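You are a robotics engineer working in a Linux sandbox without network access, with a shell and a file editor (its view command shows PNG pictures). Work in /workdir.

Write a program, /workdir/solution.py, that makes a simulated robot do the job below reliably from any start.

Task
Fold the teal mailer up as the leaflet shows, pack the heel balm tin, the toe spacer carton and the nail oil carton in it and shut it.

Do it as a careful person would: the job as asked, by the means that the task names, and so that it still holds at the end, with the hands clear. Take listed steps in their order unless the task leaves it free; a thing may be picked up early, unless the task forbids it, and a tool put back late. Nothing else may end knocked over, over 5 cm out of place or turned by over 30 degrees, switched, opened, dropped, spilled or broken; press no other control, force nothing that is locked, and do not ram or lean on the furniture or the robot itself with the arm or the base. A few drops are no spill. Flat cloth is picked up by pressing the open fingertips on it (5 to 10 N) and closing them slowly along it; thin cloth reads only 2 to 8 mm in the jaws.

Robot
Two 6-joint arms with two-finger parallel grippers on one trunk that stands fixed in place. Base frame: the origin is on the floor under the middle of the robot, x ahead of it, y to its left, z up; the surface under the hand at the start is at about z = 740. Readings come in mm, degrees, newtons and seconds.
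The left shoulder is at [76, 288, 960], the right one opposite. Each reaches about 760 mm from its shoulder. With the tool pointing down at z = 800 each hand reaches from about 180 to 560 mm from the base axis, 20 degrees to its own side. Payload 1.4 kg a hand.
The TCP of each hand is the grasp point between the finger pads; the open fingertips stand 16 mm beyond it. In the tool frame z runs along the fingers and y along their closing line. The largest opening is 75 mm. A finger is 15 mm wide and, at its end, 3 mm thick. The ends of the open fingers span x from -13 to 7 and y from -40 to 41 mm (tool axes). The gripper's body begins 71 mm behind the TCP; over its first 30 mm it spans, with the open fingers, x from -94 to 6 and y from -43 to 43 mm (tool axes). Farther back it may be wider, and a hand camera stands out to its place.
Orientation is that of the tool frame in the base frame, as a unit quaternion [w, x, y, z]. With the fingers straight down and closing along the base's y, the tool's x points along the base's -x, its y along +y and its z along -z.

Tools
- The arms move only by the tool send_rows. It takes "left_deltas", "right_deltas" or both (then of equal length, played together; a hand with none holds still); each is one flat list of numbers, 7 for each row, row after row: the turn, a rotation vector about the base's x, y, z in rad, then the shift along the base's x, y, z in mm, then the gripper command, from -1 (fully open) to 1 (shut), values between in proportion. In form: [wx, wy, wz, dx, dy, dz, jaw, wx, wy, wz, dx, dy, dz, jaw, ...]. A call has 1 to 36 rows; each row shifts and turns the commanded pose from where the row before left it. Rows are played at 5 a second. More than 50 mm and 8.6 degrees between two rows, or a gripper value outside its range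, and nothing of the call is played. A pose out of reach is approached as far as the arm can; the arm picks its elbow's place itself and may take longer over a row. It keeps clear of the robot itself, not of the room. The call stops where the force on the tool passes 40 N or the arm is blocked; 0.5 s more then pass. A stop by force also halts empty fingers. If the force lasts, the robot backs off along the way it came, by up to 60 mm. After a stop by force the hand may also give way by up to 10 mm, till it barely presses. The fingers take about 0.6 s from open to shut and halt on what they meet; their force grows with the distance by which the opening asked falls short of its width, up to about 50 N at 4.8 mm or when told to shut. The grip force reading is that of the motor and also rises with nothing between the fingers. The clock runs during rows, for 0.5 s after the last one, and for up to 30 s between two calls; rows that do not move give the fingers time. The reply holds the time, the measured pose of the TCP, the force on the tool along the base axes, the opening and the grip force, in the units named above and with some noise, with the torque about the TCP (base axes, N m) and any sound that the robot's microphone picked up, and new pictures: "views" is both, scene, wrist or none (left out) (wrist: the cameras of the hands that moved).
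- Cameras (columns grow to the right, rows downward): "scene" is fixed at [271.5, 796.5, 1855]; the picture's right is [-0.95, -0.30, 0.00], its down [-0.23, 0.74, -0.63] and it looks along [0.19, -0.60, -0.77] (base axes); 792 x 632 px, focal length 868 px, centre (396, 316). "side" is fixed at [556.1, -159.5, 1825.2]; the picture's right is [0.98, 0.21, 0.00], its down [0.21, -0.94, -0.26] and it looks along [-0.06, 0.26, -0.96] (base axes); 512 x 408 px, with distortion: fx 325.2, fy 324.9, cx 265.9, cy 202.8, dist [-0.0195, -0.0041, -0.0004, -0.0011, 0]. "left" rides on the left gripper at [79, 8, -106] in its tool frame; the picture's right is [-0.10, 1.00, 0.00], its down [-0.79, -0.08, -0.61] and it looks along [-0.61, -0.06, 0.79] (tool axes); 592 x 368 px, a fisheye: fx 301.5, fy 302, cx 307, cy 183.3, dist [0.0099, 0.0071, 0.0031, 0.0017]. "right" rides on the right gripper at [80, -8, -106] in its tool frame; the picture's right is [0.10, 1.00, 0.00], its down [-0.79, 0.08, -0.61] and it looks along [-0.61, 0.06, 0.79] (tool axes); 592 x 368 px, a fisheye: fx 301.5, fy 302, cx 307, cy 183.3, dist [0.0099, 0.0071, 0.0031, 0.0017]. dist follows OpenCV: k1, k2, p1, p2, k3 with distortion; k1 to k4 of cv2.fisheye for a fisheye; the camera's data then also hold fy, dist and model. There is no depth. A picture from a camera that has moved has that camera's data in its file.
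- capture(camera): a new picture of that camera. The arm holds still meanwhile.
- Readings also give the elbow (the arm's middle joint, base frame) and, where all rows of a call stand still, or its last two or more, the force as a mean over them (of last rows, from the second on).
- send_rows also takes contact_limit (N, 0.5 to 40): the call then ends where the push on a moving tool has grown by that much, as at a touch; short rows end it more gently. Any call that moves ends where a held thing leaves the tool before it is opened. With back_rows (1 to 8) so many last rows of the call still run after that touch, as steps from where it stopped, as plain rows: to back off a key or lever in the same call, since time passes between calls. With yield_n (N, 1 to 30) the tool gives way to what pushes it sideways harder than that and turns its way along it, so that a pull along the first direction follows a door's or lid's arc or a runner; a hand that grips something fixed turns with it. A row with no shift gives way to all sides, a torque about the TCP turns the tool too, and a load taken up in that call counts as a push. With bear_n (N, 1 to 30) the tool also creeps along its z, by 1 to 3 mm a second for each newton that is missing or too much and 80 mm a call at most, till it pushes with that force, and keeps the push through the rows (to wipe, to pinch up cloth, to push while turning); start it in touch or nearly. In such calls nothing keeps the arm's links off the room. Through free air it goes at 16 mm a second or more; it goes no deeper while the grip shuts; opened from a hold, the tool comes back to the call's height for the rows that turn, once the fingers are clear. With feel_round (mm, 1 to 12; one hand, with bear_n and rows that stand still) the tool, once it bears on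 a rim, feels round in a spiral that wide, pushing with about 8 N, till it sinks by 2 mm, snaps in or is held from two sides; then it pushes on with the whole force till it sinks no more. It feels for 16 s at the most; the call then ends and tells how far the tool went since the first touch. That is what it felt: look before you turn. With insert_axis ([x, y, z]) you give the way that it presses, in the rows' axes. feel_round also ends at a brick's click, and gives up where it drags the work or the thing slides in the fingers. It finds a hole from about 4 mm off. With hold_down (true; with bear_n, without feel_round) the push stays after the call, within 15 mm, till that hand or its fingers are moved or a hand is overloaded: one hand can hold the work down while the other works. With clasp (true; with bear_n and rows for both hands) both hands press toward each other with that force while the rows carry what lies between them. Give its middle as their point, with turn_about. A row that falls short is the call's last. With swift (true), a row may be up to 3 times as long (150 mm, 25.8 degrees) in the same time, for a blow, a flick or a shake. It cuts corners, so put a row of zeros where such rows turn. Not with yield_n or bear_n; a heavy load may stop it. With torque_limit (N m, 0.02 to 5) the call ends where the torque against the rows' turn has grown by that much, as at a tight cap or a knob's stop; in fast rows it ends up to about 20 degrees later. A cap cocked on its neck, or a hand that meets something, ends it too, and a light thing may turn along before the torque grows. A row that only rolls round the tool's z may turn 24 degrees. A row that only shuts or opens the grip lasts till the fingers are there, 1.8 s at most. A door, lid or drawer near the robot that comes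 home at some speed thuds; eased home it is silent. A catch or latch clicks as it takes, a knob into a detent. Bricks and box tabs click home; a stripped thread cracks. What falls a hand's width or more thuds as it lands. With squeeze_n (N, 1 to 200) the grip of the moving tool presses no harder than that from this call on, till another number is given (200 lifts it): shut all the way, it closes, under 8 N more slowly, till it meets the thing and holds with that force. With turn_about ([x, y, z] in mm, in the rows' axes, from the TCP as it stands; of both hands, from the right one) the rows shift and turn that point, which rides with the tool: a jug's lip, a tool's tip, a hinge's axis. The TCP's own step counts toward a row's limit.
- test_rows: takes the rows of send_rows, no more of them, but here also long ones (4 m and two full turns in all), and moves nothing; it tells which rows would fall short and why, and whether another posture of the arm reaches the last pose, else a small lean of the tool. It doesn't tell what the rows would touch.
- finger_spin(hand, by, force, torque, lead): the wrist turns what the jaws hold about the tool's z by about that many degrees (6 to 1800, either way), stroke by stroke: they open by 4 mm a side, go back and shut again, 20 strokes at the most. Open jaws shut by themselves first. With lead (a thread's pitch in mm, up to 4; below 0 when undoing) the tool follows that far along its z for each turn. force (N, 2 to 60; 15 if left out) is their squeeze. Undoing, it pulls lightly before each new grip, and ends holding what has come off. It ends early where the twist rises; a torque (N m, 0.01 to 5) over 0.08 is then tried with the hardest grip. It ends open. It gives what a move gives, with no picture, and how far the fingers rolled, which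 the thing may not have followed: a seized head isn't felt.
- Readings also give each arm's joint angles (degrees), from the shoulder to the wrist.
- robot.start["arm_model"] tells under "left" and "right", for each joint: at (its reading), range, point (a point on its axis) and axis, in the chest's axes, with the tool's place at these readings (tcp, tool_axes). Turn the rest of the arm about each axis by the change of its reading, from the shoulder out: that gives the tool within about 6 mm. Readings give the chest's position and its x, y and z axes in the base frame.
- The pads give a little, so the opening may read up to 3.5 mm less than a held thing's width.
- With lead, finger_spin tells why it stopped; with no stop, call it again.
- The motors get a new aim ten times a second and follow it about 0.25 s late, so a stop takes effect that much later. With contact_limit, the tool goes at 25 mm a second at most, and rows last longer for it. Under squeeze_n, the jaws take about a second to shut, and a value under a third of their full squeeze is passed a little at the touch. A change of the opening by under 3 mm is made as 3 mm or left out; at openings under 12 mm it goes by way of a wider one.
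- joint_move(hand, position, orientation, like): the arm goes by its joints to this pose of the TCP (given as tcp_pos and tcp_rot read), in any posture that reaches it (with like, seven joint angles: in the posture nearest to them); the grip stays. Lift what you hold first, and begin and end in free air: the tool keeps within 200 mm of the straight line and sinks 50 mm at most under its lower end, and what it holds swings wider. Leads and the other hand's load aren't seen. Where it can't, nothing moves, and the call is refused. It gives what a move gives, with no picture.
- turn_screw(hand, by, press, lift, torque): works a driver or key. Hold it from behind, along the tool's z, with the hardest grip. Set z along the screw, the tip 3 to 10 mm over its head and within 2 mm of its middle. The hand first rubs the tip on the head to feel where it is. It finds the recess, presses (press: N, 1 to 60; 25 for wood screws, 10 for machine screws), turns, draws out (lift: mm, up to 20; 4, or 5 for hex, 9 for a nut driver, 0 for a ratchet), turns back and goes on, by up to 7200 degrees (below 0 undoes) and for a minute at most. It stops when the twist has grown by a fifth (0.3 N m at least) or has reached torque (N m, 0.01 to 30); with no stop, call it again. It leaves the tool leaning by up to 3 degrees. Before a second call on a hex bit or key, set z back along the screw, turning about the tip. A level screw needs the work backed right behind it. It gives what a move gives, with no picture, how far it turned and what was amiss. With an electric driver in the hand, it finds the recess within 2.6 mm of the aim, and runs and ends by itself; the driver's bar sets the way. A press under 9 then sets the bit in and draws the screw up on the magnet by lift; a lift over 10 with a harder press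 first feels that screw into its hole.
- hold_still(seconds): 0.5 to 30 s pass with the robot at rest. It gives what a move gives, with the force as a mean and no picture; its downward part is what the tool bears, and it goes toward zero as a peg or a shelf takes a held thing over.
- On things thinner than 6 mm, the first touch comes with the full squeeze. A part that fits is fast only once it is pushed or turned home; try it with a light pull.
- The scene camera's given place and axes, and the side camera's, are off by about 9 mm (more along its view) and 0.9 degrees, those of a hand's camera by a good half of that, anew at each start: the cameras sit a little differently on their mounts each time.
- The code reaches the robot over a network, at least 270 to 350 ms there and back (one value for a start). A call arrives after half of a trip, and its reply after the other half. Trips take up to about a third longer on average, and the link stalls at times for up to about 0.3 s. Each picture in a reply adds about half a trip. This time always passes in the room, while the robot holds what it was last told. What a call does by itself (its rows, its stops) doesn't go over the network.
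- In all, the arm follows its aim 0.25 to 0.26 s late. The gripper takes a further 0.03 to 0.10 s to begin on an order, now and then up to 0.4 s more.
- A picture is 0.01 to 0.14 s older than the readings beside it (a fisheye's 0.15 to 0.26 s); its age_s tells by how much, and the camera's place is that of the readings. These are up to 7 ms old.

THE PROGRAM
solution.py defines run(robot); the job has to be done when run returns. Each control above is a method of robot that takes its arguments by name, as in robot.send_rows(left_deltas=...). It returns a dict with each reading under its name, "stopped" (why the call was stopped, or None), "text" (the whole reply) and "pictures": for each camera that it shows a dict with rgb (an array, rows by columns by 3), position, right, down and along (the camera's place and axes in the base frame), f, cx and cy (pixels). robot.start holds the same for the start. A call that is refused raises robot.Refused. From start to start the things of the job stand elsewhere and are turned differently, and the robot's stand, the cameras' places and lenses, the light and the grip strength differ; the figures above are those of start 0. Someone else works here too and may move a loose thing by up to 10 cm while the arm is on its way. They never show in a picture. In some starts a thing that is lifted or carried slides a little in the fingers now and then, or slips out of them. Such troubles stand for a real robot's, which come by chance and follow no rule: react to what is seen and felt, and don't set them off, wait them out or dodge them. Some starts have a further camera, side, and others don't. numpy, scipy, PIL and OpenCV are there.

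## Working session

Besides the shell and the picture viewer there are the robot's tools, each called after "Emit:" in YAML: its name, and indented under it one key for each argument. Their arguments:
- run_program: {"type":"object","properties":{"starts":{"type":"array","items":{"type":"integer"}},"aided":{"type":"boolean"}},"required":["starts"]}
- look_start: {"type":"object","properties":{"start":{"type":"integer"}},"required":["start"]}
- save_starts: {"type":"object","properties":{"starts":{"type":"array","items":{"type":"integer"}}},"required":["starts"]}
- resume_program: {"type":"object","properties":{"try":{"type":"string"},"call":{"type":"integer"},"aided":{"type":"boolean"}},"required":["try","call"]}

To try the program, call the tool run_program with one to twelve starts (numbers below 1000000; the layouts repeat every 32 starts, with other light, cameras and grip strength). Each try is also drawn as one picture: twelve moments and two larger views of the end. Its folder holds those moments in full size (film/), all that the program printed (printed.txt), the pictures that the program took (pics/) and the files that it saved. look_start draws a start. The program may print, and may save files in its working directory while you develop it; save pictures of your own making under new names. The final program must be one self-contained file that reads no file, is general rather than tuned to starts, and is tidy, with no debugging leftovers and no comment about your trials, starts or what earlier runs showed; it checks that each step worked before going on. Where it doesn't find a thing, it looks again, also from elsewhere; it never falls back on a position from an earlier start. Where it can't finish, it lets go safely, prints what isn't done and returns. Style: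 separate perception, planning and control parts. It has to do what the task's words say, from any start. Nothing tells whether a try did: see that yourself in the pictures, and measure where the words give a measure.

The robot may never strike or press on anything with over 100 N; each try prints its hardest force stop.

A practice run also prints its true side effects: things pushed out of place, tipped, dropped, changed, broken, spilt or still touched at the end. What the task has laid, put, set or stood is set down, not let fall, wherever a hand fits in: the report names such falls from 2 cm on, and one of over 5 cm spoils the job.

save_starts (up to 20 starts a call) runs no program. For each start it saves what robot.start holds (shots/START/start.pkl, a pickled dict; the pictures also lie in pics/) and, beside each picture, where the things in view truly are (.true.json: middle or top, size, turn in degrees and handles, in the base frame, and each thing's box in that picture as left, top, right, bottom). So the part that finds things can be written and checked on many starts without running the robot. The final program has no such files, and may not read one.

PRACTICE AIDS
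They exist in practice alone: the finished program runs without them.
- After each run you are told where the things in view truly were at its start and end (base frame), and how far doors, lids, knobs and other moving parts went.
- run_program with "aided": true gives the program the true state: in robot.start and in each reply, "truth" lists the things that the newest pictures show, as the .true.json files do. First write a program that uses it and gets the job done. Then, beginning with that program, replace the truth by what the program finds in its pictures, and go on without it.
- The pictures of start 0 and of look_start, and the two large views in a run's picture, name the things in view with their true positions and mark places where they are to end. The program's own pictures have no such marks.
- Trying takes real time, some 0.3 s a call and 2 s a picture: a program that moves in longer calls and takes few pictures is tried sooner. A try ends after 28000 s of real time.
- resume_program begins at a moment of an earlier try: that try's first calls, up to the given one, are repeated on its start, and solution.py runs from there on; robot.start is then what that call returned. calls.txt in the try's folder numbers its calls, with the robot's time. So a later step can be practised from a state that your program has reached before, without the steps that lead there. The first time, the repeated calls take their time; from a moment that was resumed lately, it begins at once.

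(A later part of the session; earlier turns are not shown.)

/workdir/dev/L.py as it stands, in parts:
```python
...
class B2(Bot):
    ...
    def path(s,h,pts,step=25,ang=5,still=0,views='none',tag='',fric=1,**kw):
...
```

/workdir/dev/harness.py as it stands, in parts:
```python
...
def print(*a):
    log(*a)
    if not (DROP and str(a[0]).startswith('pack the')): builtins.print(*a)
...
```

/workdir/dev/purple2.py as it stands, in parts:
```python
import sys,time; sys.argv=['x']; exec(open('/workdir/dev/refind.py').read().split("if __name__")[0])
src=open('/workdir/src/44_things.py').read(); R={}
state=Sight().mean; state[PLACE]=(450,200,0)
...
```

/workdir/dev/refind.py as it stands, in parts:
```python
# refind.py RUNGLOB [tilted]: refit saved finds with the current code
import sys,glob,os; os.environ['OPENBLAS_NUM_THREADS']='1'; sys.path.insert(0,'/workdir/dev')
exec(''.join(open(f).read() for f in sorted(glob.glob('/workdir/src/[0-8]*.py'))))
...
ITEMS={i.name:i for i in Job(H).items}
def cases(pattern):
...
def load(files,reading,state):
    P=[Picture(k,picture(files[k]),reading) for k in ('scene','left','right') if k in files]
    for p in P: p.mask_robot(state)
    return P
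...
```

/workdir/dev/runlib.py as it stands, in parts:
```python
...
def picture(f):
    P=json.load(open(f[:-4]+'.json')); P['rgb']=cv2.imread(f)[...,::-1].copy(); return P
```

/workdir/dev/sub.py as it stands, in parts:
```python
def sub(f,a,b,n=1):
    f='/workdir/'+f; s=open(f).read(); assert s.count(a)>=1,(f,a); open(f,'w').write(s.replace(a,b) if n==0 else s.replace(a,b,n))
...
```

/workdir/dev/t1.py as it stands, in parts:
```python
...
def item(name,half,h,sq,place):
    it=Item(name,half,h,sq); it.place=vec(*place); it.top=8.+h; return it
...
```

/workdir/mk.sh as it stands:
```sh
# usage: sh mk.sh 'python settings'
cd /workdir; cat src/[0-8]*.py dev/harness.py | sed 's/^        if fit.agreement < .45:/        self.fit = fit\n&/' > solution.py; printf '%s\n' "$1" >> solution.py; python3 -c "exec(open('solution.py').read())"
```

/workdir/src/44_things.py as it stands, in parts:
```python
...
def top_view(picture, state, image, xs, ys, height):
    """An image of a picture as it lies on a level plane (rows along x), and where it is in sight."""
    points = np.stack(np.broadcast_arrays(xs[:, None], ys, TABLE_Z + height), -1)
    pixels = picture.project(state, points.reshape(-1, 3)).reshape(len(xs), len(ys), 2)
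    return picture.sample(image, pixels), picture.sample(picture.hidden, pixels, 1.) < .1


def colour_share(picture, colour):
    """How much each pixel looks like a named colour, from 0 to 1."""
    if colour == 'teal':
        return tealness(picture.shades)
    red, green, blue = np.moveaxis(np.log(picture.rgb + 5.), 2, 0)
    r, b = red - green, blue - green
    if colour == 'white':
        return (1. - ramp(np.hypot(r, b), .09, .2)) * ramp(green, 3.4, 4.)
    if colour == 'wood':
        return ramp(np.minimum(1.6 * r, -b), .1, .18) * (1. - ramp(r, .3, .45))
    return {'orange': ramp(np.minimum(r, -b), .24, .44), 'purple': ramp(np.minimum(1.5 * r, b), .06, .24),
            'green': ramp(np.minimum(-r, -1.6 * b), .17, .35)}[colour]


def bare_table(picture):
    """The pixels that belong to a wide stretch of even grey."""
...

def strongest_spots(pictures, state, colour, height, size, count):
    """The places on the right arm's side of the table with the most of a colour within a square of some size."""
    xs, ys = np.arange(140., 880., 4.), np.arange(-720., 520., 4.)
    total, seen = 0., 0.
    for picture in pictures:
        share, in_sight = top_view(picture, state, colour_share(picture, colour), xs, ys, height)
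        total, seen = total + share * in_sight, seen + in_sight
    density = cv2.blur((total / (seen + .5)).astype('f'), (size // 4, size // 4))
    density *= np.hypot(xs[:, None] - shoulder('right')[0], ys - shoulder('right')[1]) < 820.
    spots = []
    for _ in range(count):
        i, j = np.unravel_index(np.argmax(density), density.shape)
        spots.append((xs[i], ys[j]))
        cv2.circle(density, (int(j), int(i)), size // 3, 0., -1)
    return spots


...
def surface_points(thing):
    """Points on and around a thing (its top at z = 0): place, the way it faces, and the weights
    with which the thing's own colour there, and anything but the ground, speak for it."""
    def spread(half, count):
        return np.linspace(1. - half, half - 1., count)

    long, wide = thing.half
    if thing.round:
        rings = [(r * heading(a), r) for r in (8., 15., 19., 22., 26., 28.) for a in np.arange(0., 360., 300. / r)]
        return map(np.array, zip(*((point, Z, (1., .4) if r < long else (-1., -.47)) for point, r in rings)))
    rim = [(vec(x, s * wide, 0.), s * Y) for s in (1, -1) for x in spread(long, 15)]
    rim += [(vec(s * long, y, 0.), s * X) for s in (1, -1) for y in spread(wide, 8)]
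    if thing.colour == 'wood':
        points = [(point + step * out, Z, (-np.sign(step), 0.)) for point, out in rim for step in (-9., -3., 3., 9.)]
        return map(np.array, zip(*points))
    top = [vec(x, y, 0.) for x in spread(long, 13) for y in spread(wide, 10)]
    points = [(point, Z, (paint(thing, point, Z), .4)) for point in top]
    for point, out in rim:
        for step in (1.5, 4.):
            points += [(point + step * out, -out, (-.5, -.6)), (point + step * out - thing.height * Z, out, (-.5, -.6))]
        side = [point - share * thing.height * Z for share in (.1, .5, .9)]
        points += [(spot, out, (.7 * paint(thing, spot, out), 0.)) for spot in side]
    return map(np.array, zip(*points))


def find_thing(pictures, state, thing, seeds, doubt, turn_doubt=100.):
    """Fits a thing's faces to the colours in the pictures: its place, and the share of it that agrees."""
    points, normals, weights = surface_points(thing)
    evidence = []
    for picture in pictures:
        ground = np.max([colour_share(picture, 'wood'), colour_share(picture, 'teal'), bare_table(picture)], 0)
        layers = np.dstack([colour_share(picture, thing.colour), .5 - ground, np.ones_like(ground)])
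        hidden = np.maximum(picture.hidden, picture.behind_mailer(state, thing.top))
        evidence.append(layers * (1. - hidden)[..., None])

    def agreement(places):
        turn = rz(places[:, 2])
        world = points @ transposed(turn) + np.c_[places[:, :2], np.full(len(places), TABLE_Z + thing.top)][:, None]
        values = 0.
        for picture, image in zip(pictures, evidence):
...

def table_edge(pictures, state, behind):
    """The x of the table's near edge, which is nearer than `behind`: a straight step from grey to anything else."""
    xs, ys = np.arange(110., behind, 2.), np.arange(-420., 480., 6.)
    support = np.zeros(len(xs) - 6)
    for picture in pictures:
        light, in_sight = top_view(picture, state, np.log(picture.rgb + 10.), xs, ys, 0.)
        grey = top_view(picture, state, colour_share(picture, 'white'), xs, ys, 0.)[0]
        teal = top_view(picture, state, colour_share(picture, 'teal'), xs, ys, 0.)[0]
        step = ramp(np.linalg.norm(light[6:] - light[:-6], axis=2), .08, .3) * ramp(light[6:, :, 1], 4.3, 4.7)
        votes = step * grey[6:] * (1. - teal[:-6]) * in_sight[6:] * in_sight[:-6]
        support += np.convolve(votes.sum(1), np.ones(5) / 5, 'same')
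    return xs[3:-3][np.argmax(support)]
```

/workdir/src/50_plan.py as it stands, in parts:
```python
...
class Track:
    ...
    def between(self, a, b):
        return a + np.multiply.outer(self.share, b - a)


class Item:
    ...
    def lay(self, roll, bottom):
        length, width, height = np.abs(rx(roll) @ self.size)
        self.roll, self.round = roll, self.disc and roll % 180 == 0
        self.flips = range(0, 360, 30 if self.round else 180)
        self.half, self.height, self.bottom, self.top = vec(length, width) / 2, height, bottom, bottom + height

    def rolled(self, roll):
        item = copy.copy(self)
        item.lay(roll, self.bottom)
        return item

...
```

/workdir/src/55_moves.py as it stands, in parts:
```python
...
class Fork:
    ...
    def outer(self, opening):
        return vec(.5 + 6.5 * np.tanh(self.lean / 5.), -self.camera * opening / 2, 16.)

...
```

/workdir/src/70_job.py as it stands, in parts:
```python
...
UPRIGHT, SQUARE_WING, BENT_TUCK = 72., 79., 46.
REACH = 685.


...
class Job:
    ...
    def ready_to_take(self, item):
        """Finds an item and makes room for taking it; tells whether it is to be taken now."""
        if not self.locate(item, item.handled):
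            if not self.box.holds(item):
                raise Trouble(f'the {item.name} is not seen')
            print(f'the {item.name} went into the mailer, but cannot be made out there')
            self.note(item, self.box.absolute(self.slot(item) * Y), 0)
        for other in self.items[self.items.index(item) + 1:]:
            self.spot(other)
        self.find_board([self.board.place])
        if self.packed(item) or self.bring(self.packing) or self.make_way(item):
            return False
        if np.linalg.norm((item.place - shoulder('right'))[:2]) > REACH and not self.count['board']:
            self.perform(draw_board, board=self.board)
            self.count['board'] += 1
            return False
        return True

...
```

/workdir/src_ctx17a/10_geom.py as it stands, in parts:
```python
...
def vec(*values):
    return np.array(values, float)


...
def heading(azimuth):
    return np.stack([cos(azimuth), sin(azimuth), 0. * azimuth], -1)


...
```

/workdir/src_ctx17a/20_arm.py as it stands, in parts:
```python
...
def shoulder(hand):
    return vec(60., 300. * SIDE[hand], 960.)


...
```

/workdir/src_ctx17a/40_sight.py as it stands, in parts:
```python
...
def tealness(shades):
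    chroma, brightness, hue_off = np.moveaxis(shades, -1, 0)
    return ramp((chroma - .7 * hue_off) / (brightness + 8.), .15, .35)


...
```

```bash
cd /workdir && cat > dev/tinfit.py <<'E'
# tinfit.py RUNGLOB: tin fits (label up / down) on saved finds
import sys; A=sys.argv[1:]
exec(open('/workdir/dev/refind.py').read().split("if __name__")[0])
seen=set(); off={}; tin=ITEMS['heel balm tin']; allc=list(cases(A[0]))
for r,c,tag,name,place,state,reading,T,files in allc:
    if not T.get('tilt') and tag=='look_at' and name!=tin.name: off.setdefault(r,[]).append(place[:2]-T['centre'][:2])
for r,c,tag,name,place,state,reading,T,files in allc:
    t=T.get('tilt') or 0
    if name!=tin.name or c<100 or (len(A)>1 and not t): continue
    key=(r,tag=='look_at',tuple(np.round(np.array(T['centre'])/12)),len(files),c if t else 0)
    if key in seen: continue
    seen.add(key); P=load(files,reading,state); tin.lay(0,float(np.clip(T['centre'][2]-748.5,0,8))); out=[]
    for k in (0,180):
        it=tin.rolled(k); col=getattr(it,'shows',it.colour)
        seeds=[place] if tag=='look_at' else [(*s,0.) for s in strongest_spots(P,state,col,it.top,32,3)]
        p,q=find_thing(P,state,it,seeds,10. if tag=='look_at' else 20.); e=p[:2]-T['centre'][:2]-np.mean(off.get(r,[0]),0); d=p-place
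        out.append(f'{q:.2f} err {e[0]:.0f} {e[1]:.0f}'+(f' (vs old {d[0]:.1f} {d[1]:.1f})' if k==0 else ''))
    print(r,c,tag[:4],len(files),'tilt',t,' | '.join(out))
E
python3 - <<'E'
import sys; sys.path.insert(0,'/workdir/dev')
from sub import *
f='src/44_things.py'
sub(f,'''        return tealness(picture.shades)
''','''        return tealness(picture.shades)
    if colour == 'metal':
        return colour_share(picture, 'white') * (1. - bare_table(picture))
''')
sub(f,"> 600)","> 6000)")
sub(f,"colour_share(picture, thing.colour)","colour_share(picture, thing.shows)")
sub(f,'''    if thing.round:
        rings =''','''    if thing.shows == 'metal':
        rays = [heading(a) for a in range(0, 360, 12)]
        points = [(r * out, Z, (1., .4)) for r in (14., 20., 23.) for out in rays]
        points += [(r * out - (facing > 0) * thing.height * Z, facing * out, (-.5, -.6))
                   for r in (27., 30., 35.) for out in rays for facing in (1, -1)]
        return map(np.array, zip(*points))
    if thing.round:
        rings =''')
sub('src/50_plan.py','''        self.flips = range(0, 360, 30 if self.round else 180)
''','''        self.flips = range(0, 360, 30 if self.round else 180)
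        self.shows = 'metal' if self.round and roll else self.colour
''')
E
(python3 dev/tinfit.py '077_start13[0-4]' > v/p0.txt & python3 dev/tinfit.py '077_start13[5-9]' > v/p1.txt; wait); cat v/p0.txt v/p1.txt; python3 dev/tinfit.py '07[1-6]*' tilted
```

```text
077:130 268 spot 3 tilt 0 0.55 err 1 -3 (vs old 0.1 -0.9) | 0.42 err -142 -291
077:130 270 look 1 tilt 0 0.67 err 2 -4 (vs old 0.9 -0.0) | 0.39 err 0 -3
077:130 282 spot 2 tilt 0 0.63 err 2 -3 (vs old 0.5 -0.5) | 0.61 err -146 -264
077:130 314 spot 3 tilt 0 0.65 err 5 -0 (vs old -0.8 -0.6) | 0.44 err -13 -583
077:131 266 spot 3 tilt 0 0.50 err -4 -2 (vs old 0.1 -0.9) | 0.42 err 221 -588
077:131 268 look 1 tilt 0 0.65 err -6 -1 (vs old -0.4 0.3) | 0.35 err -43 35
077:131 279 spot 3 tilt 0 0.58 err -3 -2 (vs old 1.4 -8.5) | 0.42 err 174 -680
077:131 283 spot 2 tilt 0 0.59 err -3 -3 (vs old -0.1 0.9) | 0.46 err -201 -492
077:131 306 look 1 tilt 0 0.65 err 0 3 (vs old -0.5 -0.6) | 0.36 err -12 -7
077:131 318 spot 3 tilt 0 0.66 err -3 -2 (vs old -0.9 -0.4) | 0.42 err 62 -833
077:132 272 spot 3 tilt 0 0.54 err 7 -4 (vs old 1.1 0.3) | 0.45 err 196 -442
077:132 274 look 1 tilt 0 0.65 err 5 -6 (vs old 0.2 1.8) | 0.37 err 3 -7
077:132 287 spot 3 tilt 0 0.73 err -10 -6 (vs old 1.9 4.5) | 0.45 err -96 -95
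077:132 290 spot 2 tilt 0 0.74 err -9 -6 (vs old -0.5 -0.3) | 0.45 err -138 116
077:132 295 look 2 tilt 0 0.68 err -11 -5 (vs old -2.0 1.8) | 0.12 err -13 -8
077:132 308 spot 3 tilt 0 0.74 err -10 -7 (vs old -0.8 -0.8) | 0.48 err -91 -109
077:133 244 spot 3 tilt 0 0.54 err -4 -5 (vs old 0.5 -0.8) | 0.50 err 212 245
077:133 246 look 1 tilt 0 0.64 err -3 -2 (vs old 0.4 1.1) | 0.38 err -3 -5
077:133 257 spot 3 tilt 0 0.61 err -4 -3 (vs old 3.8 7.7) | 0.49 err 371 -4
077:133 261 spot 2 tilt 0 0.61 err -3 -3 (vs old -0.2 1.2) | 0.49 err 344 8
077:133 283 look 1 tilt 0 0.68 err 0 0 (vs old -0.9 0.1) | 0.44 err -25 -0
077:133 295 spot 3 tilt 0 0.66 err -4 -4 (vs old 0.3 -1.2) | 0.37 err 345 -870
077:134 252 spot 3 tilt 0 0.56 err -0 -2 (vs old 0.1 -0.2) | 0.44 err 320 -549
077:134 254 look 1 tilt 0 0.69 err 3 -2 (vs old 0.3 0.7) | 0.31 err 2 -5
077:134 264 spot 3 tilt 0 0.54 err 0 -2 (vs old 0.6 -0.4) | 0.42 err -75 -264
077:134 267 spot 2 tilt 0 0.62 err 1 -3 (vs old 0.6 -0.1) | 0.61 err 27 -238
077:134 270 look 1 tilt 0 0.71 err 4 0 (vs old 0.2 0.6) | 0.30 err 3 -3
077:134 283 spot 3 tilt 0 0.66 err -2 -1 (vs old -0.2 -0.7) | 0.45 err 352 -824
077:135 268 spot 3 tilt 0 0.63 err -1 -3 (vs old 0.0 -0.3) | 0.46 err 296 -297
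077:135 270 look 1 tilt 0 0.69 err 4 -4 (vs old 0.6 0.1) | 0.31 err 1 -1
077:135 280 spot 3 tilt 0 0.60 err 0 -2 (vs old 3.6 -5.3) | 0.46 err 265 -441
077:135 284 spot 2 tilt 0 0.57 err 1 -3 (vs old 0.8 -0.2) | 0.61 err 399 222
077:135 287 look 1 tilt 0 0.74 err 2 1 (vs old -0.1 -0.6) | 0.21 err 2 0
077:135 299 spot 3 tilt 0 0.69 err 1 -2 (vs old -0.2 -1.3) | 0.37 err 190 -861
077:136 268 spot 3 tilt 0 0.56 err 1 1 (vs old 0.2 0.2) | 0.38 err 167 -551
077:136 270 look 1 tilt 0 0.65 err -1 -3 (vs old 0.1 0.5) | 0.37 err 1 -4
077:136 284 spot 3 tilt 0 0.63 err 2 0 (vs old 1.4 8.2) | 0.40 err 83 -554
077:136 287 spot 2 tilt 0 0.72 err 3 0 (vs old -0.4 -0.4) | 0.57 err -134 94
077:137 238 spot 3 tilt 0 0.46 err 1 -7 (vs old 0.6 0.6) | 0.39 err 28 -240
077:137 240 look 1 tilt 0 0.73 err -3 -11 (vs old 0.4 -0.4) | 0.32 err -5 -8
077:137 250 spot 3 tilt 15 0.42 err 0 -3 (vs old 1.3 0.3) | 0.40 err 78 -345
077:137 253 spot 2 tilt 15 0.63 err 2 -6 (vs old 0.2 0.3) | 0.55 err 261 326
077:137 256 look 1 tilt 15 0.38 err -2 -11 (vs old -2.8 -11.7) | 0.21 err -3 -31
077:137 268 spot 3 tilt 0 0.60 err 4 -1 (vs old -0.4 -0.6) | 0.39 err 245 -726
077:138 286 spot 3 tilt 0 0.58 err -5 -1 (vs old -1.4 0.3) | 0.59 err 179 284
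077:138 288 look 1 tilt 0 0.67 err -3 -3 (vs old 0.3 1.2) | 0.36 err -5 -4
077:138 298 spot 3 tilt 0 0.58 err -5 3 (vs old 2.9 -11.5) | 0.58 err 331 290
077:138 301 spot 2 tilt 0 0.66 err -5 2 (vs old 0.3 0.3) | 0.53 err 337 225
077:138 304 look 1 tilt 0 0.63 err -2 1 (vs old -0.5 0.6) | 0.48 err -19 16
077:138 316 spot 3 tilt 0 0.68 err -2 3 (vs old -0.6 -0.7) | 0.47 err -12 -582
077:139 230 spot 3 tilt 0 0.58 err -1 4 (vs old -0.1 -0.6) | 0.40 err 597 63
077:139 232 look 1 tilt 0 0.69 err 1 5 (vs old 0.3 0.6) | 0.31 err -1 2
077:139 242 spot 3 tilt 180 0.01 err 65 -16 (vs old -49.3 -116.0) | 0.48 err 470 -123
077:139 246 spot 2 tilt 180 0.03 err 180 -91 (vs old 64.9 -190.9) | 0.56 err -74 -202
077:139 250 spot 2 tilt 180 0.01 err 193 -51 (vs old 78.0 -150.9) | 0.55 err 239 -653
077:139 253 spot 2 tilt 180 0.01 err 178 -67 (vs old 63.8 -166.9) | 0.47 err -98 -96
077:139 256 spot 2 tilt 180 0.01 err 156 159 (vs old 41.4 58.9) | 0.51 err 329 -654
077:139 259 spot 2 tilt 180 0.01 err 186 -51 (vs old 71.0 -150.8) | 0.56 err 305 -650
077:139 263 spot 2 tilt 180 0.01 err 155 159 (vs old 40.6 58.7) | 0.56 err 487 -38
077:139 266 spot 2 tilt 180 0.03 err 176 -95 (vs old 61.2 -194.9) | 0.53 err 474 -120
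071:67 348 spot 3 tilt 31 0.51 err -5 -10 (vs old -4.4 -0.9) | 0.41 err -187 -692
071:67 351 look 2 tilt 31 0.41 err 2 -8 (vs old 0.9 1.1) | 0.43 err 33 18
071:67 361 spot 3 tilt 25 0.51 err -4 -10 (vs old -4.5 4.2) | 0.42 err -197 -678
071:67 364 look 2 tilt 25 0.47 err -4 -9 (vs old -5.1 5.3) | 0.24 err -47 -4
071:67 386 spot 3 tilt 25 0.48 err -2 -8 (vs old -4.5 5.0) | 0.47 err 404 -64
071:67 389 look 2 tilt 25 0.48 err -3 -7 (vs old -4.9 5.9) | 0.25 err 35 19
071:67 399 spot 3 tilt 25 0.42 err -2 -8 (vs old -4.0 7.4) | 0.42 err -206 -635
071:67 402 look 2 tilt 25 0.44 err -2 -10 (vs old -3.4 6.2) | 0.25 err -50 -15
071:67 424 spot 3 tilt 81 0.01 err 55 32 (vs old 40.0 39.9) | 0.45 err -179 -654
071:67 427 spot 2 tilt 81 0.01 err -46 12 (vs old -60.6 20.0) | 0.46 err 53 23
071:67 430 spot 2 tilt 81 0.01 err 59 13 (vs old 44.2 21.6) | 0.46 err 26 7
071:67 433 spot 2 tilt 81 0.02 err 6 -23 (vs old -8.4 -15.1) | 0.53 err -172 -680
071:67 436 spot 2 tilt 81 0.01 err 60 12 (vs old 44.8 19.7) | 0.59 err -188 439
071:67 439 spot 2 tilt 81 0.02 err 5 -18 (vs old -9.9 -9.9) | 0.45 err 55 18
071:67 442 spot 2 tilt 81 0.02 err 5 -17 (vs old -9.4 -9.2) | 0.54 err 408 -69
071:67 448 spot 3 tilt 81 0.01 err 55 32 (vs old 40.1 40.2) | 0.45 err -177 -656
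071:67 451 spot 2 tilt 81 0.01 err 58 13 (vs old 43.5 21.2) | 0.45 err 53 23
071:67 454 spot 2 tilt 81 0.01 err -46 19 (vs old -60.4 27.0) | 0.52 err -188 440
071:67 457 spot 2 tilt 81 0.02 err 5 -24 (vs old -9.9 -16.0) | 0.53 err -172 -679
071:67 460 spot 2 tilt 81 0.02 err 5 -17 (vs old -9.8 -8.7) | 0.48 err -170 -660
071:67 463 spot 2 tilt 81 0.01 err 21 17 (vs old 6.0 25.6) | 0.45 err 54 18
071:67 466 spot 2 tilt 81 0.02 err 4 -19 (vs old -11.0 -11.0) | 0.54 err 406 -67
071:67 472 spot 3 tilt 81 0.01 err 55 31 (vs old 40.3 39.5) | 0.45 err -177 -658
071:67 475 spot 2 tilt 81 0.01 err -47 22 (vs old -61.6 30.0) | 0.46 err 53 24
071:67 478 spot 2 tilt 81 0.01 err 59 14 (vs old 44.2 22.3) | 0.49 err -190 439
071:67 481 spot 2 tilt 81 0.02 err 4 -24 (vs old -9.9 -16.0) | 0.52 err -171 -680
071:67 484 spot 2 tilt 81 0.01 err 58 10 (vs old 43.8 18.9) | 0.48 err -171 -662
071:67 487 spot 2 tilt 81 0.01 err 59 10 (vs old 45.2 18.8) | 0.44 err 53 18
071:67 490 spot 2 tilt 81 0.01 err -48 29 (vs old -62.7 37.8) | 0.54 err 408 -65
071:67 496 spot 3 tilt 81 0.01 err 54 31 (vs old 40.2 39.9) | 0.45 err -177 -658
071:67 499 spot 2 tilt 81 0.01 err -48 27 (vs old -62.0 35.0) | 0.46 err 52 23
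071:67 502 spot 2 tilt 81 0.01 err -48 13 (vs old -61.4 21.3) | 0.45 err 27 14
071:67 505 spot 2 tilt 81 0.02 err 4 -25 (vs old -9.6 -16.2) | 0.51 err -170 -682
071:67 509 spot 2 tilt 81 0.01 err 59 12 (vs old 44.9 20.5) | 0.58 err -190 439
071:67 512 spot 2 tilt 81 0.01 err 59 11 (vs old 45.0 19.2) | 0.45 err 53 18
071:67 515 spot 2 tilt 81 0.01 err -51 30 (vs old -65.0 39.0) | 0.55 err 407 -66
071:67 521 spot 3 tilt 81 0.01 err -48 9 (vs old -61.2 17.6) | 0.45 err -177 -659
071:67 524 spot 2 tilt 81 0.01 err -47 10 (vs old -60.1 18.7) | 0.46 err 51 23
071:67 527 spot 2 tilt 81 0.01 err -50 21 (vs old -63.3 29.2) | 0.50 err -191 439
071:67 530 spot 2 tilt 81 0.02 err 4 -25 (vs old -9.5 -16.0) | 0.52 err -171 -683
071:67 533 spot 2 tilt 81 0.01 err 56 27 (vs old 42.4 35.1) | 0.52 err -154 -516
071:67 536 spot 2 tilt 81 0.01 err 59 12 (vs old 45.4 20.2) | 0.44 err 53 18
071:67 539 spot 2 tilt 81 0.02 err 53 29 (vs old 40.2 37.2) | 0.54 err 406 -65
```

```bash
cd /workdir && python3 - <<'E'
import sys; sys.path.insert(0,'/workdir/dev')
from sub import *
f='src/44_things.py'
sub(f,'''    if colour == 'metal':
        return colour_share(picture, 'white') * (1. - bare_table(picture))
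''','')
sub(f,"> 6000)","> 600)")
sub(f,"thing.shows)","thing.colour)")
between(f,"    if thing.shows == 'metal':","    if thing.round:\n        rings",'')
sub('src/50_plan.py',"        self.shows = 'metal' if self.round and roll else self.colour\n",'')
sub(f,'''def table_edge(''','''def find_rim(pictures, state, thing):
    """Finds a round thing by its outline alone: its place, and how much of a circle is seen there."""
    xs, ys, within_reach = search_grid(2.)
    offsets = np.add.outer(np.arange(-32., 33., 2.), 1j * np.arange(-32., 33., 2.))
    ring = np.exp(-((np.abs(offsets) - thing.half[0]) / 1.5) ** 2 - 2j * np.angle(offsets))
    roundness = 0.
    for picture in pictures:
        light, in_sight = top_view(picture, state, np.log(picture.rgb.mean(2) + 10.), xs, ys, thing.top)
        slope = np.tensordot((1., 1j), np.gradient(light), 1) * in_sight
        edges = slope ** 2 / (np.abs(slope) ** 2 + .015 ** 2)
        roundness = np.maximum(roundness, fftconvolve(edges, ring / np.abs(ring).sum(), 'same').real * within_reach)
    i, j = np.unravel_index(np.argmax(roundness), roundness.shape)
    return vec(xs[i], ys[j], 0.), roundness[i, j]


def table_edge(''')
between(f,"def strongest_spots","    total, seen = 0., 0.",'''def search_grid(pitch):
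    """Lines of x and of y over the table, and which of their crossings the right hand might get to."""
    xs, ys = np.arange(140., 880., pitch), np.arange(-720., 520., pitch)
    x, y, _ = shoulder('right')
    return xs, ys, np.hypot(xs[:, None] - x, ys - y) < 820.


def strongest_spots(pictures, state, colour, height, size, count):
    """The places on the table with the most of a colour within a square of some size."""
    xs, ys, within_reach = search_grid(4.)
''')
sub(f,'''(size // 4, size // 4))
    density *= np.hypot(xs[:, None] - shoulder('right')[0], ys - shoulder('right')[1]) < 820.
''','''(size // 4, size // 4)) * within_reach
''')
E
sed -n 1,32p src/10_geom.py; grep -n "strongest_spots" src/*.py
```

```text
"""Folds a die-cut mailer, packs three things in it and shuts it.

Lengths are in mm, angles in degrees and forces in N.  The mailer's frame has
its origin on the table under the middle of the base, x toward the lid, y to
the left and z up.
"""
import collections
import copy
import itertools
import re
from functools import partial

import cv2
import numpy as np

# ======================================================================
# Geometry
# ======================================================================

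X, Y, Z = np.eye(3)
DOWN = np.diag([-1., 1., -1.])
TABLE_Z = 740.


def vec(*values):
    return np.array(values, float)


def sin(angle):
    return np.sin(np.radians(angle))


src/42_sight2.py:109:        for x, y in strongest_spots(pictures, self.mean, 'teal', middle[2], 200, 2):
src/44_things.py:45:def strongest_spots(pictures, state, colour, height, size, count):
src/70_job.py:132:        seeds = [(*spot, 0.) for spot in strongest_spots(pictures, state, item.colour, item.top, 32, 3)]
```

```bash
cd /workdir && python3 - <<'E'
import sys; sys.path.insert(0,'/workdir/dev')
from sub import *
f='src/44_things.py'
between(f,"def search_grid","    total, seen = 0., 0.",'''def search_grid(pitch, reach):
    """Lines of x and of y over the table, and which of their crossings are within a reach of the right shoulder."""
    xs, ys = np.arange(140., 800., pitch), np.arange(-720., 620., pitch)
    x, y, _ = shoulder('right')
    return xs, ys, np.hypot(xs[:, None] - x, ys - y) < reach


def strongest_spots(pictures, state, colour, height, size, count, reach=np.inf):
    """The places on the table with the most of a colour within a square of some size."""
    xs, ys, within_reach = search_grid(4., reach)
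''')
sub(f,"def find_rim(pictures, state, thing):","def find_rim(pictures, state, thing, reach):")
sub(f,"search_grid(2.)","search_grid(2., reach)")
sub('src/10_geom.py',"import numpy as np\n","import numpy as np\nfrom scipy.signal import fftconvolve\n")
sub('src/70_job.py',"item.top, 32, 3)]","item.top, 32, 3, FARTHEST)]")
sub('src/70_job.py',"REACH = 685.\n","REACH, FARTHEST = 685., 820.                             # of an item from the right shoulder\n")
E
cat > dev/tinfit.py <<'E'
# tinfit.py RUNGLOB: tin outline fits on saved finds
import sys; A=sys.argv[1:]
exec(open('/workdir/dev/refind.py').read().split("if __name__")[0])
seen=set(); off={}; tin=ITEMS['heel balm tin']; allc=list(cases(A[0])); last=None
for r,c,tag,name,place,state,reading,T,files in allc:
    if not T.get('tilt') and tag=='look_at' and name!=tin.name: off.setdefault(r,[]).append(place[:2]-T['centre'][:2])
for r,c,tag,name,place,state,reading,T,files in allc:
    t=T.get('tilt') or 0
    if name!=tin.name or c<100 or c>450 or (len(A)>1 and not t): continue
    key=(r,tag=='look_at',tuple(np.round(np.array(T['centre'])/12)),len(files),c if t else 0)
    if key in seen: continue
    seen.add(key); P=load(files,reading,state); tin.lay(0,float(np.clip(T['centre'][2]-748.5,0,8)))
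    p,q=find_rim(P,state,tin,820); e=p[:2]-T['centre'][:2]-np.mean(off.get(r,[0]),0)
    if r!=last: print('\n'+r,end=' '); last=r
    print(f'{c}/{len(files)}'+(f't{t}' if t else ''),f'{q:.2f}',f'({e[0]:.0f},{e[1]:.0f})' if np.abs(e).max()<25 else 'FALSE',end=' | ')
E
(python3 dev/tinfit.py '077_start13[0-4]' > v/p0.txt & python3 dev/tinfit.py '077_start13[5-9]' > v/p1.txt; wait); cat v/p0.txt v/p1.txt; python3 dev/tinfit.py '07[1-6]*' tilted
```

```text
077:130 268/3 0.78 (0,-4) | 270/1 0.67 (2,-4) | 282/2 0.69 (0,-3) | 314/3 0.92 (4,-8) | 
077:131 266/3 0.45 FALSE | 268/1 0.68 (-8,-3) | 279/3 0.67 (-5,-9) | 283/2 0.68 (-7,-3) | 306/1 0.70 (-3,3) | 318/3 0.91 (-5,-10) | 
077:132 272/3 0.74 (6,-6) | 274/1 0.53 (-14,-14) | 287/3 0.93 (-11,-6) | 290/2 0.84 (-9,-8) | 295/2 0.69 (-11,-8) | 308/3 0.96 (-10,-7) | 
077:133 244/3 0.72 (-9,5) | 246/1 0.67 (-3,-1) | 257/3 0.55 (-11,-19) | 261/2 0.78 (-7,-5) | 283/1 0.60 (-1,1) | 295/3 0.91 (-5,-11) | 
077:134 252/3 0.75 (-2,-4) | 254/1 0.77 (2,-2) | 264/3 0.70 (0,-5) | 267/2 0.75 (0,-3) | 270/1 0.68 (2,-3) | 283/3 0.90 (-3,-7) | 
077:135 268/3 0.77 (0,-2) | 270/1 0.56 (0,-2) | 280/3 0.77 (0,-6) | 284/2 0.77 (0,4) | 287/1 0.69 (4,2) | 299/3 0.92 (-1,-8) | 
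077:136 268/3 0.71 (-2,7) | 270/1 0.74 (-0,-3) | 284/3 0.88 (2,-6) | 287/2 0.88 (2,0) | 
077:137 238/3 0.81 (1,-8) | 240/1 0.69 (-5,-10) | 250/3t15 0.60 FALSE | 253/2t15 0.70 (-2,-3) | 256/1t15 0.52 (-2,-15) | 268/3 0.93 (4,-8) | 
077:138 286/3 0.73 (-6,-3) | 288/1 0.63 (-4,-3) | 298/3 0.79 (-7,10) | 301/2 0.80 (-9,2) | 304/1 0.69 (-5,2) | 316/3 0.91 (-3,-5) | 
077:139 230/3 0.72 (-1,6) | 232/1 0.84 (1,6) | 242/3t180 0.77 (5,1) | 246/2t180 0.48 FALSE | 250/2t180 0.82 (5,3) | 253/2t180 0.58 (5,5) | 256/2t180 0.59 (5,5) | 259/2t180 0.63 (5,5) | 263/2t180 0.49 (3,7) | 266/2t180 0.60 (5,5) | 
071:67 348/3t31 0.52 FALSE | 351/2t31 0.51 FALSE | 361/3t25 0.49 FALSE | 364/2t25 0.49 FALSE | 386/3t25 0.51 FALSE | 389/2t25 0.55 FALSE | 399/3t25 0.47 FALSE | 402/2t25 0.50 FALSE | 424/3t81 0.53 FALSE | 427/2t81 0.51 FALSE | 430/2t81 0.48 FALSE | 433/2t81 0.49 FALSE | 436/2t81 0.46 FALSE | 439/2t81 0.47 FALSE | 442/2t81 0.46 FALSE | 448/3t81 0.53 FALSE | 
```

```bash
cd /workdir && python3 - <<'E'
import sys; sys.path.insert(0,'/workdir/dev')
from sub import *
f='src/44_things.py'
between(f,"def search_grid","    total, seen = 0., 0.",'''def search_grid(pitch):
    return np.arange(140., 800., pitch), np.arange(-720., 620., pitch)


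def within(radius, centre, xs, ys):
    return np.hypot(xs[:, None] - centre[0], ys - centre[1]) < radius


def strongest_spots(pictures, state, colour, height, size, count, reach=np.inf):
    """The places, within a reach of the right shoulder, with the most of a colour in a square of some size."""
    xs, ys = search_grid(4.)
''')
sub(f,'''(size // 4, size // 4)) * within_reach
''','''(size // 4, size // 4))
    density *= within(reach, shoulder('right'), xs, ys)
''')
between(f,"def find_rim","def table_edge","")
sub(f,'''def find_thing(pictures, state, thing, seeds, doubt, turn_doubt=100.):
    """Fits a thing's faces to the colours in the pictures: its place, and the share of it that agrees."""
''','''def find_rim(pictures, state, thing):
    """Finds a round thing by its outline alone: its place, and how much rounder that is than a chance match."""
    xs, ys = search_grid(2.)
    offsets = np.add.outer(np.arange(-32., 33., 2.), 1j * np.arange(-32., 33., 2.))
    ring = np.exp(-((np.abs(offsets) - thing.half[0]) / 1.5) ** 2 - 2j * np.angle(offsets))
    roundness = 0.
    for picture in pictures:
        light, in_sight = top_view(picture, state, np.log(picture.rgb.mean(2) + 10.), xs, ys, thing.top)
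        slope = np.tensordot((1., 1j), np.gradient(light), 1) * in_sight
        edges = slope ** 2 / (np.abs(slope) ** 2 + .015 ** 2)
        roundness = np.maximum(roundness, fftconvolve(edges, ring / np.abs(ring).sum(), 'same').real)
    roundness = roundness * within(FARTHEST, shoulder('right'), xs, ys) + .12 * within(20., thing.place, xs, ys)
    i, j = np.unravel_index(np.argmax(roundness), roundness.shape)
    return vec(xs[i], ys[j], thing.place[2]), roundness[i, j] - .45


def find_thing(pictures, state, thing, seeds, doubt, turn_doubt=100.):
    """Fits a thing's faces to the colours in the pictures: its place, and the share of it that agrees."""
    if thing.round and thing.roll:
        return find_rim(pictures, state, thing)
''')
sub(f,'''# ======================================================================

def top_view''','''# ======================================================================

FARTHEST = 820.                                          # from the right shoulder that an item is looked for


def top_view''')
sub('src/70_job.py',"REACH, FARTHEST = 685., 820.                             # of an item from the right shoulder\n","REACH = 685.\n")
E
sed -i 's/p,q=find_rim(P,state,tin,820)/p,q=find_rim(P,state,tin)/' dev/tinfit.py
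grep -n "^#" runs/077_start139/trace.txt | sed -n 18,30p; grep -n "^#" runs/077_start134/trace.txt | sed -n 20,32p
```

```text
233:# pack the heel balm tin @242 t=541 real=1111
262:# pack the toe spacer carton @270 t=588 real=1180
278:# pack the toe spacer carton @284 t=621 real=1230
283:# pack the toe spacer carton @287 t=621 real=1238
288:# pack the toe spacer carton @290 t=621 real=1248
293:# pack the toe spacer carton @293 t=621 real=1258
298:# pack the toe spacer carton @296 t=621 real=1267
303:# pack the toe spacer carton @299 t=621 real=1276
308:# pack the toe spacer carton @302 t=621 real=1285
313:# pack the toe spacer carton @305 t=621 real=1294
318:# pack the toe spacer carton @308 t=621 real=1302
323:# pack the toe spacer carton @311 t=621 real=1310
328:# pack the toe spacer carton @314 t=621 real=1319
236:# pack the heel balm tin @252 t=581 real=1169
252:# pack the heel balm tin @264 t=608 real=1209
274:# pack the toe spacer carton @286 t=653 real=1289
296:# pack the toe spacer carton @305 t=694 real=1340
318:# pack the nail oil carton @329 t=744 real=1420
331:# pack the nail oil carton @339 t=768 real=1445
350:# pack the nail oil carton @356 t=811 real=1507
369:# pack the nail oil carton @374 t=849 real=1566
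404:# pack the nail oil carton @405 t=916 real=1659
426:# bend the left wing @429 t=968 real=1747
441:# bend the right wing @446 t=1009 real=1831
456:# bend the tuck @463 t=1050 real=1919
468:# shut the lid @478 t=1086 real=1982
```

```bash
cd /workdir && python3 - <<'E'
import sys; sys.path.insert(0,'/workdir/dev')
from sub import *
sub('src/70_job.py',"print(f'the {item.name} went into the mailer, but cannot be made out there')","print(f'the {item.name} left the hand over the mailer and is seen nowhere: it may not be packed')")
E
cat > v/prep.txt <<'E'
def prepare(job):
    job.packing=FOR_THE_LID
    for i in job.items+(job.board,): i.lay(i.roll,i.bottom)
E
sh mk.sh "RESUME=('077_start139',242); FROM='pack'; STOP='bend'; MAXTRY=9
$(cat v/prep.txt)"
```

```text
(no output)
```

Emit:
resume_program:
  try: "077_start139"
  call: 242
  aided: true

```text
start 139: the program ran to its end; ended at 749 s after 103 calls; force stops 0; side effects: none; picture: runs/079_start139/film.png
truly, at the start (base frame, mm): teal mailer middle [403.0, 0.0, 741.0], turned -55.0 degrees; heel balm tin middle [325.0, -248.0, 756.0], turned -173.0 degrees; teal mailer inside top [406.0, 2.0, 743.0], turned -55.0 degrees; toe spacer carton middle [342.0, -327.0, 756.0], turned -168.0 degrees; nail oil carton middle [358.0, -400.0, 757.0], turned -163.0 degrees; teal mailer left front ear middle [255.0, 52.0, 741.0], turned to -0.0 degrees (shut 90.0, open 0.0); teal mailer front wall middle [327.0, -53.0, 741.0], turned to 0.0 degrees (shut 90.0, open 0.0); teal mailer left outer wall middle [326.0, 110.0, 741.0], turned to 0.0 degrees (shut 90.0, open 0.0); teal mailer left wall top middle [306.0, 139.0, 741.0], turned to 0.0 degrees (shut 90.0, open 0.0); order board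 middle [341.0, -324.0, 744.0], turned -168.0 degrees; teal mailer left inner wall middle [286.0, 167.0, 741.0], turned to 0.0 degrees (shut 90.0, open 0.0); teal mailer left back ear middle [406.0, 157.0, 741.0], turned to 0.0 degrees (shut 90.0, open 0.0); teal mailer back wall middle [480.0, 53.0, 741.0], turned to -0.0 degrees (shut 90.0, open 0.0); teal mailer right front ear middle [401.0, -157.0, 741.0], turned to -0.0 degrees (shut 90.0, open 0.0); teal mailer right outer wall middle [480.0, -111.0, 741.0], turned to 0.0 degrees (shut 90.0, open 0.0); teal mailer right wall top middle [500.0, -140.0, 741.0], turned to 0.0 degrees (shut 90.0, open 0.0)
truly, at the end (base frame, mm): teal mailer middle [411.0, 94.0, 741.0], turned -85.0 degrees; heel balm tin middle [404.0, 140.0, 751.0], turned -123.0 degrees; teal mailer inside top [415.0, 94.0, 743.0], turned -85.0 degrees; toe spacer carton middle [418.0, 28.0, 751.0], turned -170.0 degrees; nail oil carton middle [423.0, 78.0, 752.0], turned -173.0 degrees; teal mailer left lid wing middle [466.0, 215.0, 865.0], turned to 0.9 degrees (shut 90.0, open 0.0); order board middle [341.0, -320.0, 744.0], turned -168.0 degrees; teal mailer left wall top middle [402.0, 194.0, 805.0], turned to 89.8 degrees (shut 90.0, open 0.0); teal mailer left front ear middle [368.0, 191.0, 772.0], turned to 89.5 degrees (shut 90.0, open 0.0); teal mailer left outer wall middle [402.0, 197.0, 773.0], turned to 89.6 degrees (shut 90.0, open 0.0); teal mailer left inner wall middle [402.0, 190.0, 774.0], turned to 89.5 degrees (shut 90.0, open 0.0); teal mailer tuck flap middle [482.0, 100.0, 952.0], turned to -1.2 degrees (shut 90.0, open 0.0); teal mailer left back ear middle [436.0, 197.0, 772.0], turned to 89.5 degrees (shut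 90.0, open 0.0); teal mailer lid middle [477.0, 100.0, 864.0], turned to -2.1 degrees (shut 90.0, open 0.0); teal mailer front wall middle [349.0, 88.0, 773.0], turned to 89.2 degrees (shut 90.0, open 0.0); teal mailer back wall middle [473.0, 99.0, 773.0], turned to 89.1 degrees (shut 90.0, open 0.0)
truly, parts that move: teal mailer left front ear turns from 90 (shut) to 0 (open) degrees: -0 at the start, -14.3 to 165.5 on the way, 89.5 at the end; teal mailer front wall turns from 90 (shut) to 0 (open) degrees: 0 at the start, 0 to 144.8 on the way, 89.2 at the end; teal mailer left outer wall turns from 90 (shut) to 0 (open) degrees: 0 at the start, 0 to 90.4 on the way, 89.6 at the end; teal mailer left wall top turns from 90 (shut) to 0 (open) degrees: 0 at the start, 0 to 98.6 on the way, 89.8 at the end; teal mailer left inner wall turns from 90 (shut) to 0 (open) degrees: 0 at the start, 0 to 107.4 on the way, 89.5 at the end; teal mailer left back ear turns from 90 (shut) to 0 (open) degrees: 0 at the start, -59.6 to 160 on the way, 89.5 at the end; teal mailer back wall turns from 90 (shut) to 0 (open) degrees: -0 at the start, -0.1 to 158.1 on the way, 89.1 at the end; teal mailer right front ear turns from 90 (shut) to 0 (open) degrees: -0 at the start, -14.3 to 168.2 on the way, 89.5 at the end
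pack the toe spacer carton: the toe spacer carton has moved
pack the toe spacer carton: the right fingers stand 0 mm apart, not 10 to 75
stopped
wall 03:41:35 03:45:35 calls 345 time 743.6 real 241
```

```bash
cd /workdir && cut -c1-190 runs/079_start139/trace.txt; sh mk.sh "RESUME=('077_start134',329); FROM='pack'; STOP='bend the right'; MAXTRY=9
$(cat v/prep.txt)"
```

```text
   [245] look lr 0.92 [410 93 5] err [-10 -5 -1]  
# pack the heel balm tin @245 t=541 real=3
   [245] spot True heel [274 52 0] roll 180 bot 0 q 0.01 0.03 0.30 0.03 true [287 69 748] -102.0 tilt 180
 = hover Lik=12@0/1 lean=-1 swing=-60 distance=265 
      ~246 travel r at [-110 -29 135] short [-2 -1 -0] w 74.9
   [248] look r 0.86 [410 93 5] err [-11 -6 -1]  
      ~249 travel r at [-103 -443 271] short [2 -3 2] w 74.9
   [249] spot True heel [272 64 0] roll 180 bot 0 q 0.03 0.07 0.24 0.04 true [287 69 748] -102.0 tilt 180
   [249] spot True toe  [322 -331 -172] roll 0 bot 8 q 0.34 true [342 -327 756] -168.0 tilt 0
   [249] spot True nail [338 -405 195] roll 0 bot 8 q 0.45 true [358 -400 757] -163.0 tilt 0
   board [322 -327 101] q 0.63
 = pack Rbox=-2@17/22 lean=41 tilt=-3 skew=3 spare=29 u=-4 shift=-0 swing=-6 more_lean=-2 more_tilt=-2 flip=240 facing=-135 v=53 
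      ~250 travel r at [-129 -15 63] short [-1 0 1] w 74.9
   [251] look_at heel [280 72 0] roll 180 bot 0 q 0.20 true [287 69 748] -102.0 tilt 180
      ~252 move r at [-120 -7 30] short [-2 0 1] w 74.9
      ~253 move r at [-120 -7 3] short [-2 1 -0] w 63.2
      ~254 move r at [-120 -7 3] short [-2 1 -0] w 62.8
      ~255 move r at [-120 -7 3] short [-4 2 0] w 48.8
      ~256 move r at [-120 -7 63] short [-4 1 3] w 48.8
      ~257 travel r at [-4 53 100] short [-1 2 4] w 48.8
   [259] look r 0.62 [410 93 5] err [-9 -6 -1]  
      ~260 move r at [-4 53 60] short [0 2 2] w 48.8
      ~261 move r at [-4 53 30] short [1 2 2] w 48.8
      ~262 move r at [-4 53 7] short [-1 0 0] w 48.8
      ~263 move r at [-4 53 100] short [-4 2 3] w 58.0
      ~264 travel r at [-107 -442 271] short [2 -2 -0] w 58.0
   [267] look lr 0.96 [411 93 5] err [-12 -6 -1]  
   [267] spot True heel [390 126 4] roll 180 bot 3 q 0.03 0.05 0.60 0.04 true [404 139 751] -123.0 tilt 180
   [270] look lr 0.96 [411 93 5] err [-12 -6 -1]  
# pack the toe spacer carton @270 t=593 real=65
   [270] spot True toe  [323 -333 188] roll 0 bot 8 q 0.34 true [342 -327 756] -168.0 tilt 0
   [270] spot True nail [336 -405 196] roll 0 bot 8 q 0.32 true [358 -400 757] -163.0 tilt 0
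   board [321 -325 101] q 0.59 [341 -324 744] -168.0
 = pack Rbox=8@17/22 lean=28 tilt=3 skew=1 spare=28 u=-5 shift=0 swing=-1 more_lean=2 more_tilt=9 flip=0 facing=180 v=-53 
      ~271 travel r at [-114 -414 71] short [-3 -2 -1] w 70.9
   [272] look_at toe  [321 -363 193] roll 0 bot 8 q 0.48 true [336 -357 756] -168.0 tilt 0
pack the toe spacer carton: the toe spacer carton has moved
      ~273 move r at [-115 -414 70] short [0 -2 0] w 74.0
      ~274 move r at [-139 -414 135] short [1 -1 0] w 74.0
      ~275 travel r at [-104 -443 271] short [0 0 1] w 74.0
   [278] look lr 0.96 [411 93 5] err [-12 -6 -1]  
# pack the toe spacer carton @278 t=610 real=80
   [278] spot True toe  [316 -363 -171] roll 0 bot 8 q 0.28 0.11 0.08 0.16 true [336 -357 756] -168.0 tilt 0
 = hover Lik=12@0/1 lean=-12 swing=0 distance=270 
      ~279 travel r at [-73 -457 134] short [1 0 1] w 74.0
   [281] look r 0.89 [410 93 5] err [-12 -5 -1]  
      ~282 travel r at [-104 -443 271] short [2 -1 -1] w 74.0
   [282] spot True toe  [316 -365 191] roll 0 bot 8 q 0.43 0.17 0.16 0.21 true [336 -357 756] -168.0 tilt 0
   [282] spot True nail [337 -409 -164] roll 0 bot 8 q 0.42 true [358 -400 757] -163.0 tilt 0
   board [322 -331 101] q 0.65 [341 -324 744] -168.0
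 = pack Rblk=-12@3/22 lean=29 tilt=2 skew=2 spare=30 u=-4 shift=0 swing=0 more_lean=-4 more_tilt=3 flip=0 facing=180 v=-53 
      ~283 travel r at [-123 -447 71] short [-1 -0 -0] w 74.0
   [284] look_at toe  [318 -364 192] roll 0 bot 8 q 0.64 true [336 -357 756] -168.0 tilt 0
      ~285 move r at [-122 -446 38] short [0 -1 3] w 74.0
      ~286 move r at [-122 -446 11] short [-23 17 -11] w 53.3
      ~287 move r at [-122 -446 11] short [-23 17 -11] w 53.3
      ~288 move r at [-122 -446 11] short [-25 16 -12] w 37.1
      ~289 move r at [-122 -446 71] short [-4 1 -1] w 11.0
      ~291 travel r at [-4 -53 100] short [-5 2 3] w 0.0
   [293] look r 0.88 [411 93 5] err [-12 -6 -1]  
pack the toe spacer carton: the right fingers stand 0 mm apart, not 10 to 75
      ~294 move r at [-6 -53 98] short [-2 3 7] w 25.0
      ~295 move r at [-27 -49 163] short [-1 0 0] w 25.0
      ~296 travel r at [-105 -442 271] short [3 -3 -1] w 25.0
   [299] look lr 0.96 [411 93 5] err [-12 -6 -1]  
# pack the toe spacer carton @299 t=658 real=130
   [299] spot True toe  [307 -377 -171] roll 0 bot 8 q 0.21 0.11 0.06 0.18 true [325 -373 756] -170.0 tilt 0
 = hover Lik=11@0/1 lean=-12 swing=0 distance=270 
      ~300 travel r at [-84 -473 134] short [-3 -1 1] w 75.1
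   [302] look r 0.90 [410 93 5] err [-12 -5 -1]  
      ~303 travel r at [-104 -443 271] short [-1 -1 -0] w 75.1
   [303] spot True toe  [304 -378 189] roll 0 bot 8 q 0.43 0.13 0.16 0.18 true [325 -373 756] -170.0 tilt 0
   [303] spot True nail [360 -417 -170] roll 0 bot 8 q 0.39 true [381 -411 757] -172.0 tilt 0
   board [322 -329 101] q 0.49 [341 -324 744] -168.0
 = pack Rbox=4@17/22 lean=26 tilt=2 skew=16 spare=30 u=-5 shift=0 swing=1 more_lean=1 more_tilt=7 flip=0 facing=180 v=-53 
      ~304 travel r at [-136 -459 71] short [-2 -3 1] w 75.1
   [305] look_at toe  [307 -378 188] roll 0 bot 8 q 0.65 true [325 -373 756] -170.0 tilt 0
      ~306 move r at [-134 -459 38] short [3 -1 4] w 75.1
      ~307 move r at [-134 -459 11] short [-15 14 -8] w 53.6
      ~308 move r at [-134 -459 11] short [-16 14 -8] w 53.6
      ~309 move r at [-134 -459 11] short [-7 11 -1] w 42.3
      ~310 move r at [-134 -459 71] short [3 3 2] w 42.1
      ~311 travel r at [-5 -53 101] short [-2 5 3] w 42.1
   [313] look r 0.86 [411 93 5] err [-12 -6 -1]  
      ~314 move r at [-5 -53 61] short [-2 3 2] w 42.1
      ~315 move r at [-5 -53 31] short [-2 4 2] w 42.1
      ~316 move r at [-5 -53 8] short [-2 3 1] w 42.1
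      ~317 move r at [-5 -53 101] short [-4 5 2] w 50.6
      ~318 travel r at [-105 -442 271] short [1 1 1] w 50.6
   [321] look lr 0.96 [411 93 5] err [-12 -5 -1]  
   [321] spot True toe  [402 30 183] roll 0 bot 3 q 0.39 0.16 0.22 0.07 true [415 36 751] -174.0 tilt 0
   [324] look lr 0.95 [411 93 5] err [-12 -5 -1]  
# pack the nail oil carton @324 t=702 real=188
   [324] spot True nail [378 -418 189] roll 0 bot 8 q 0.26 true [399 -413 757] -168.0 tilt 0
   board [322 -325 101] q 0.54 [342 -324 744] -168.0
 = pack Rblk=1@17/22 lean=36 tilt=-0 skew=-1 spare=30 u=-4 shift=-0 swing=1 more_lean=-4 more_tilt=1 flip=0 facing=180 v=-12 
      ~325 travel r at [-66 -504 71] short [0 2 1] w 60.7
   [326] look_at nail [378 -424 191] roll 0 bot 8 q 0.59 true [399 -413 757] -168.0 tilt 0
      ~327 move r at [-66 -511 38] short [0 1 1] w 60.7
      ~328 move r at [-66 -511 10] short [2 0 2] w 41.8
      ~329 move r at [-66 -511 10] short [2 1 2] w 41.8
      ~330 move r at [-66 -511 10] short [2 3 2] w 29.5
      ~331 move r at [-66 -511 71] short [2 1 -0] w 29.5
      ~332 travel r at [-4 -12 98] short [-2 3 4] w 29.5
   [334] look r 0.82 [411 93 5] err [-12 -5 -1]  
      ~335 move r at [-4 -12 58] short [-2 2 0] w 29.5
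      ~336 move r at [-4 -12 28] short [-3 2 -1] w 29.5
      ~337 move r at [-4 -12 5] short [-3 2 1] w 29.5
      ~338 move r at [-4 -12 98] short [-5 2 1] w 36.4
      ~339 travel r at [-105 -443 271] short [-2 -0 -3] w 36.4
   [342] look lr 0.94 [411 94 5] err [-12 -4 -1]  
   [342] spot True nail [412 74 185] roll 0 bot 3 q 0.39 0.22 0.20 0.19 true [423 78 752] -173.0 tilt 0
   [345] look lr 0.94 [411 94 5] err [-12 -4 -1]  
stopped
wall 03:41:35 03:45:35 calls 345 time 743.6 real 241
```

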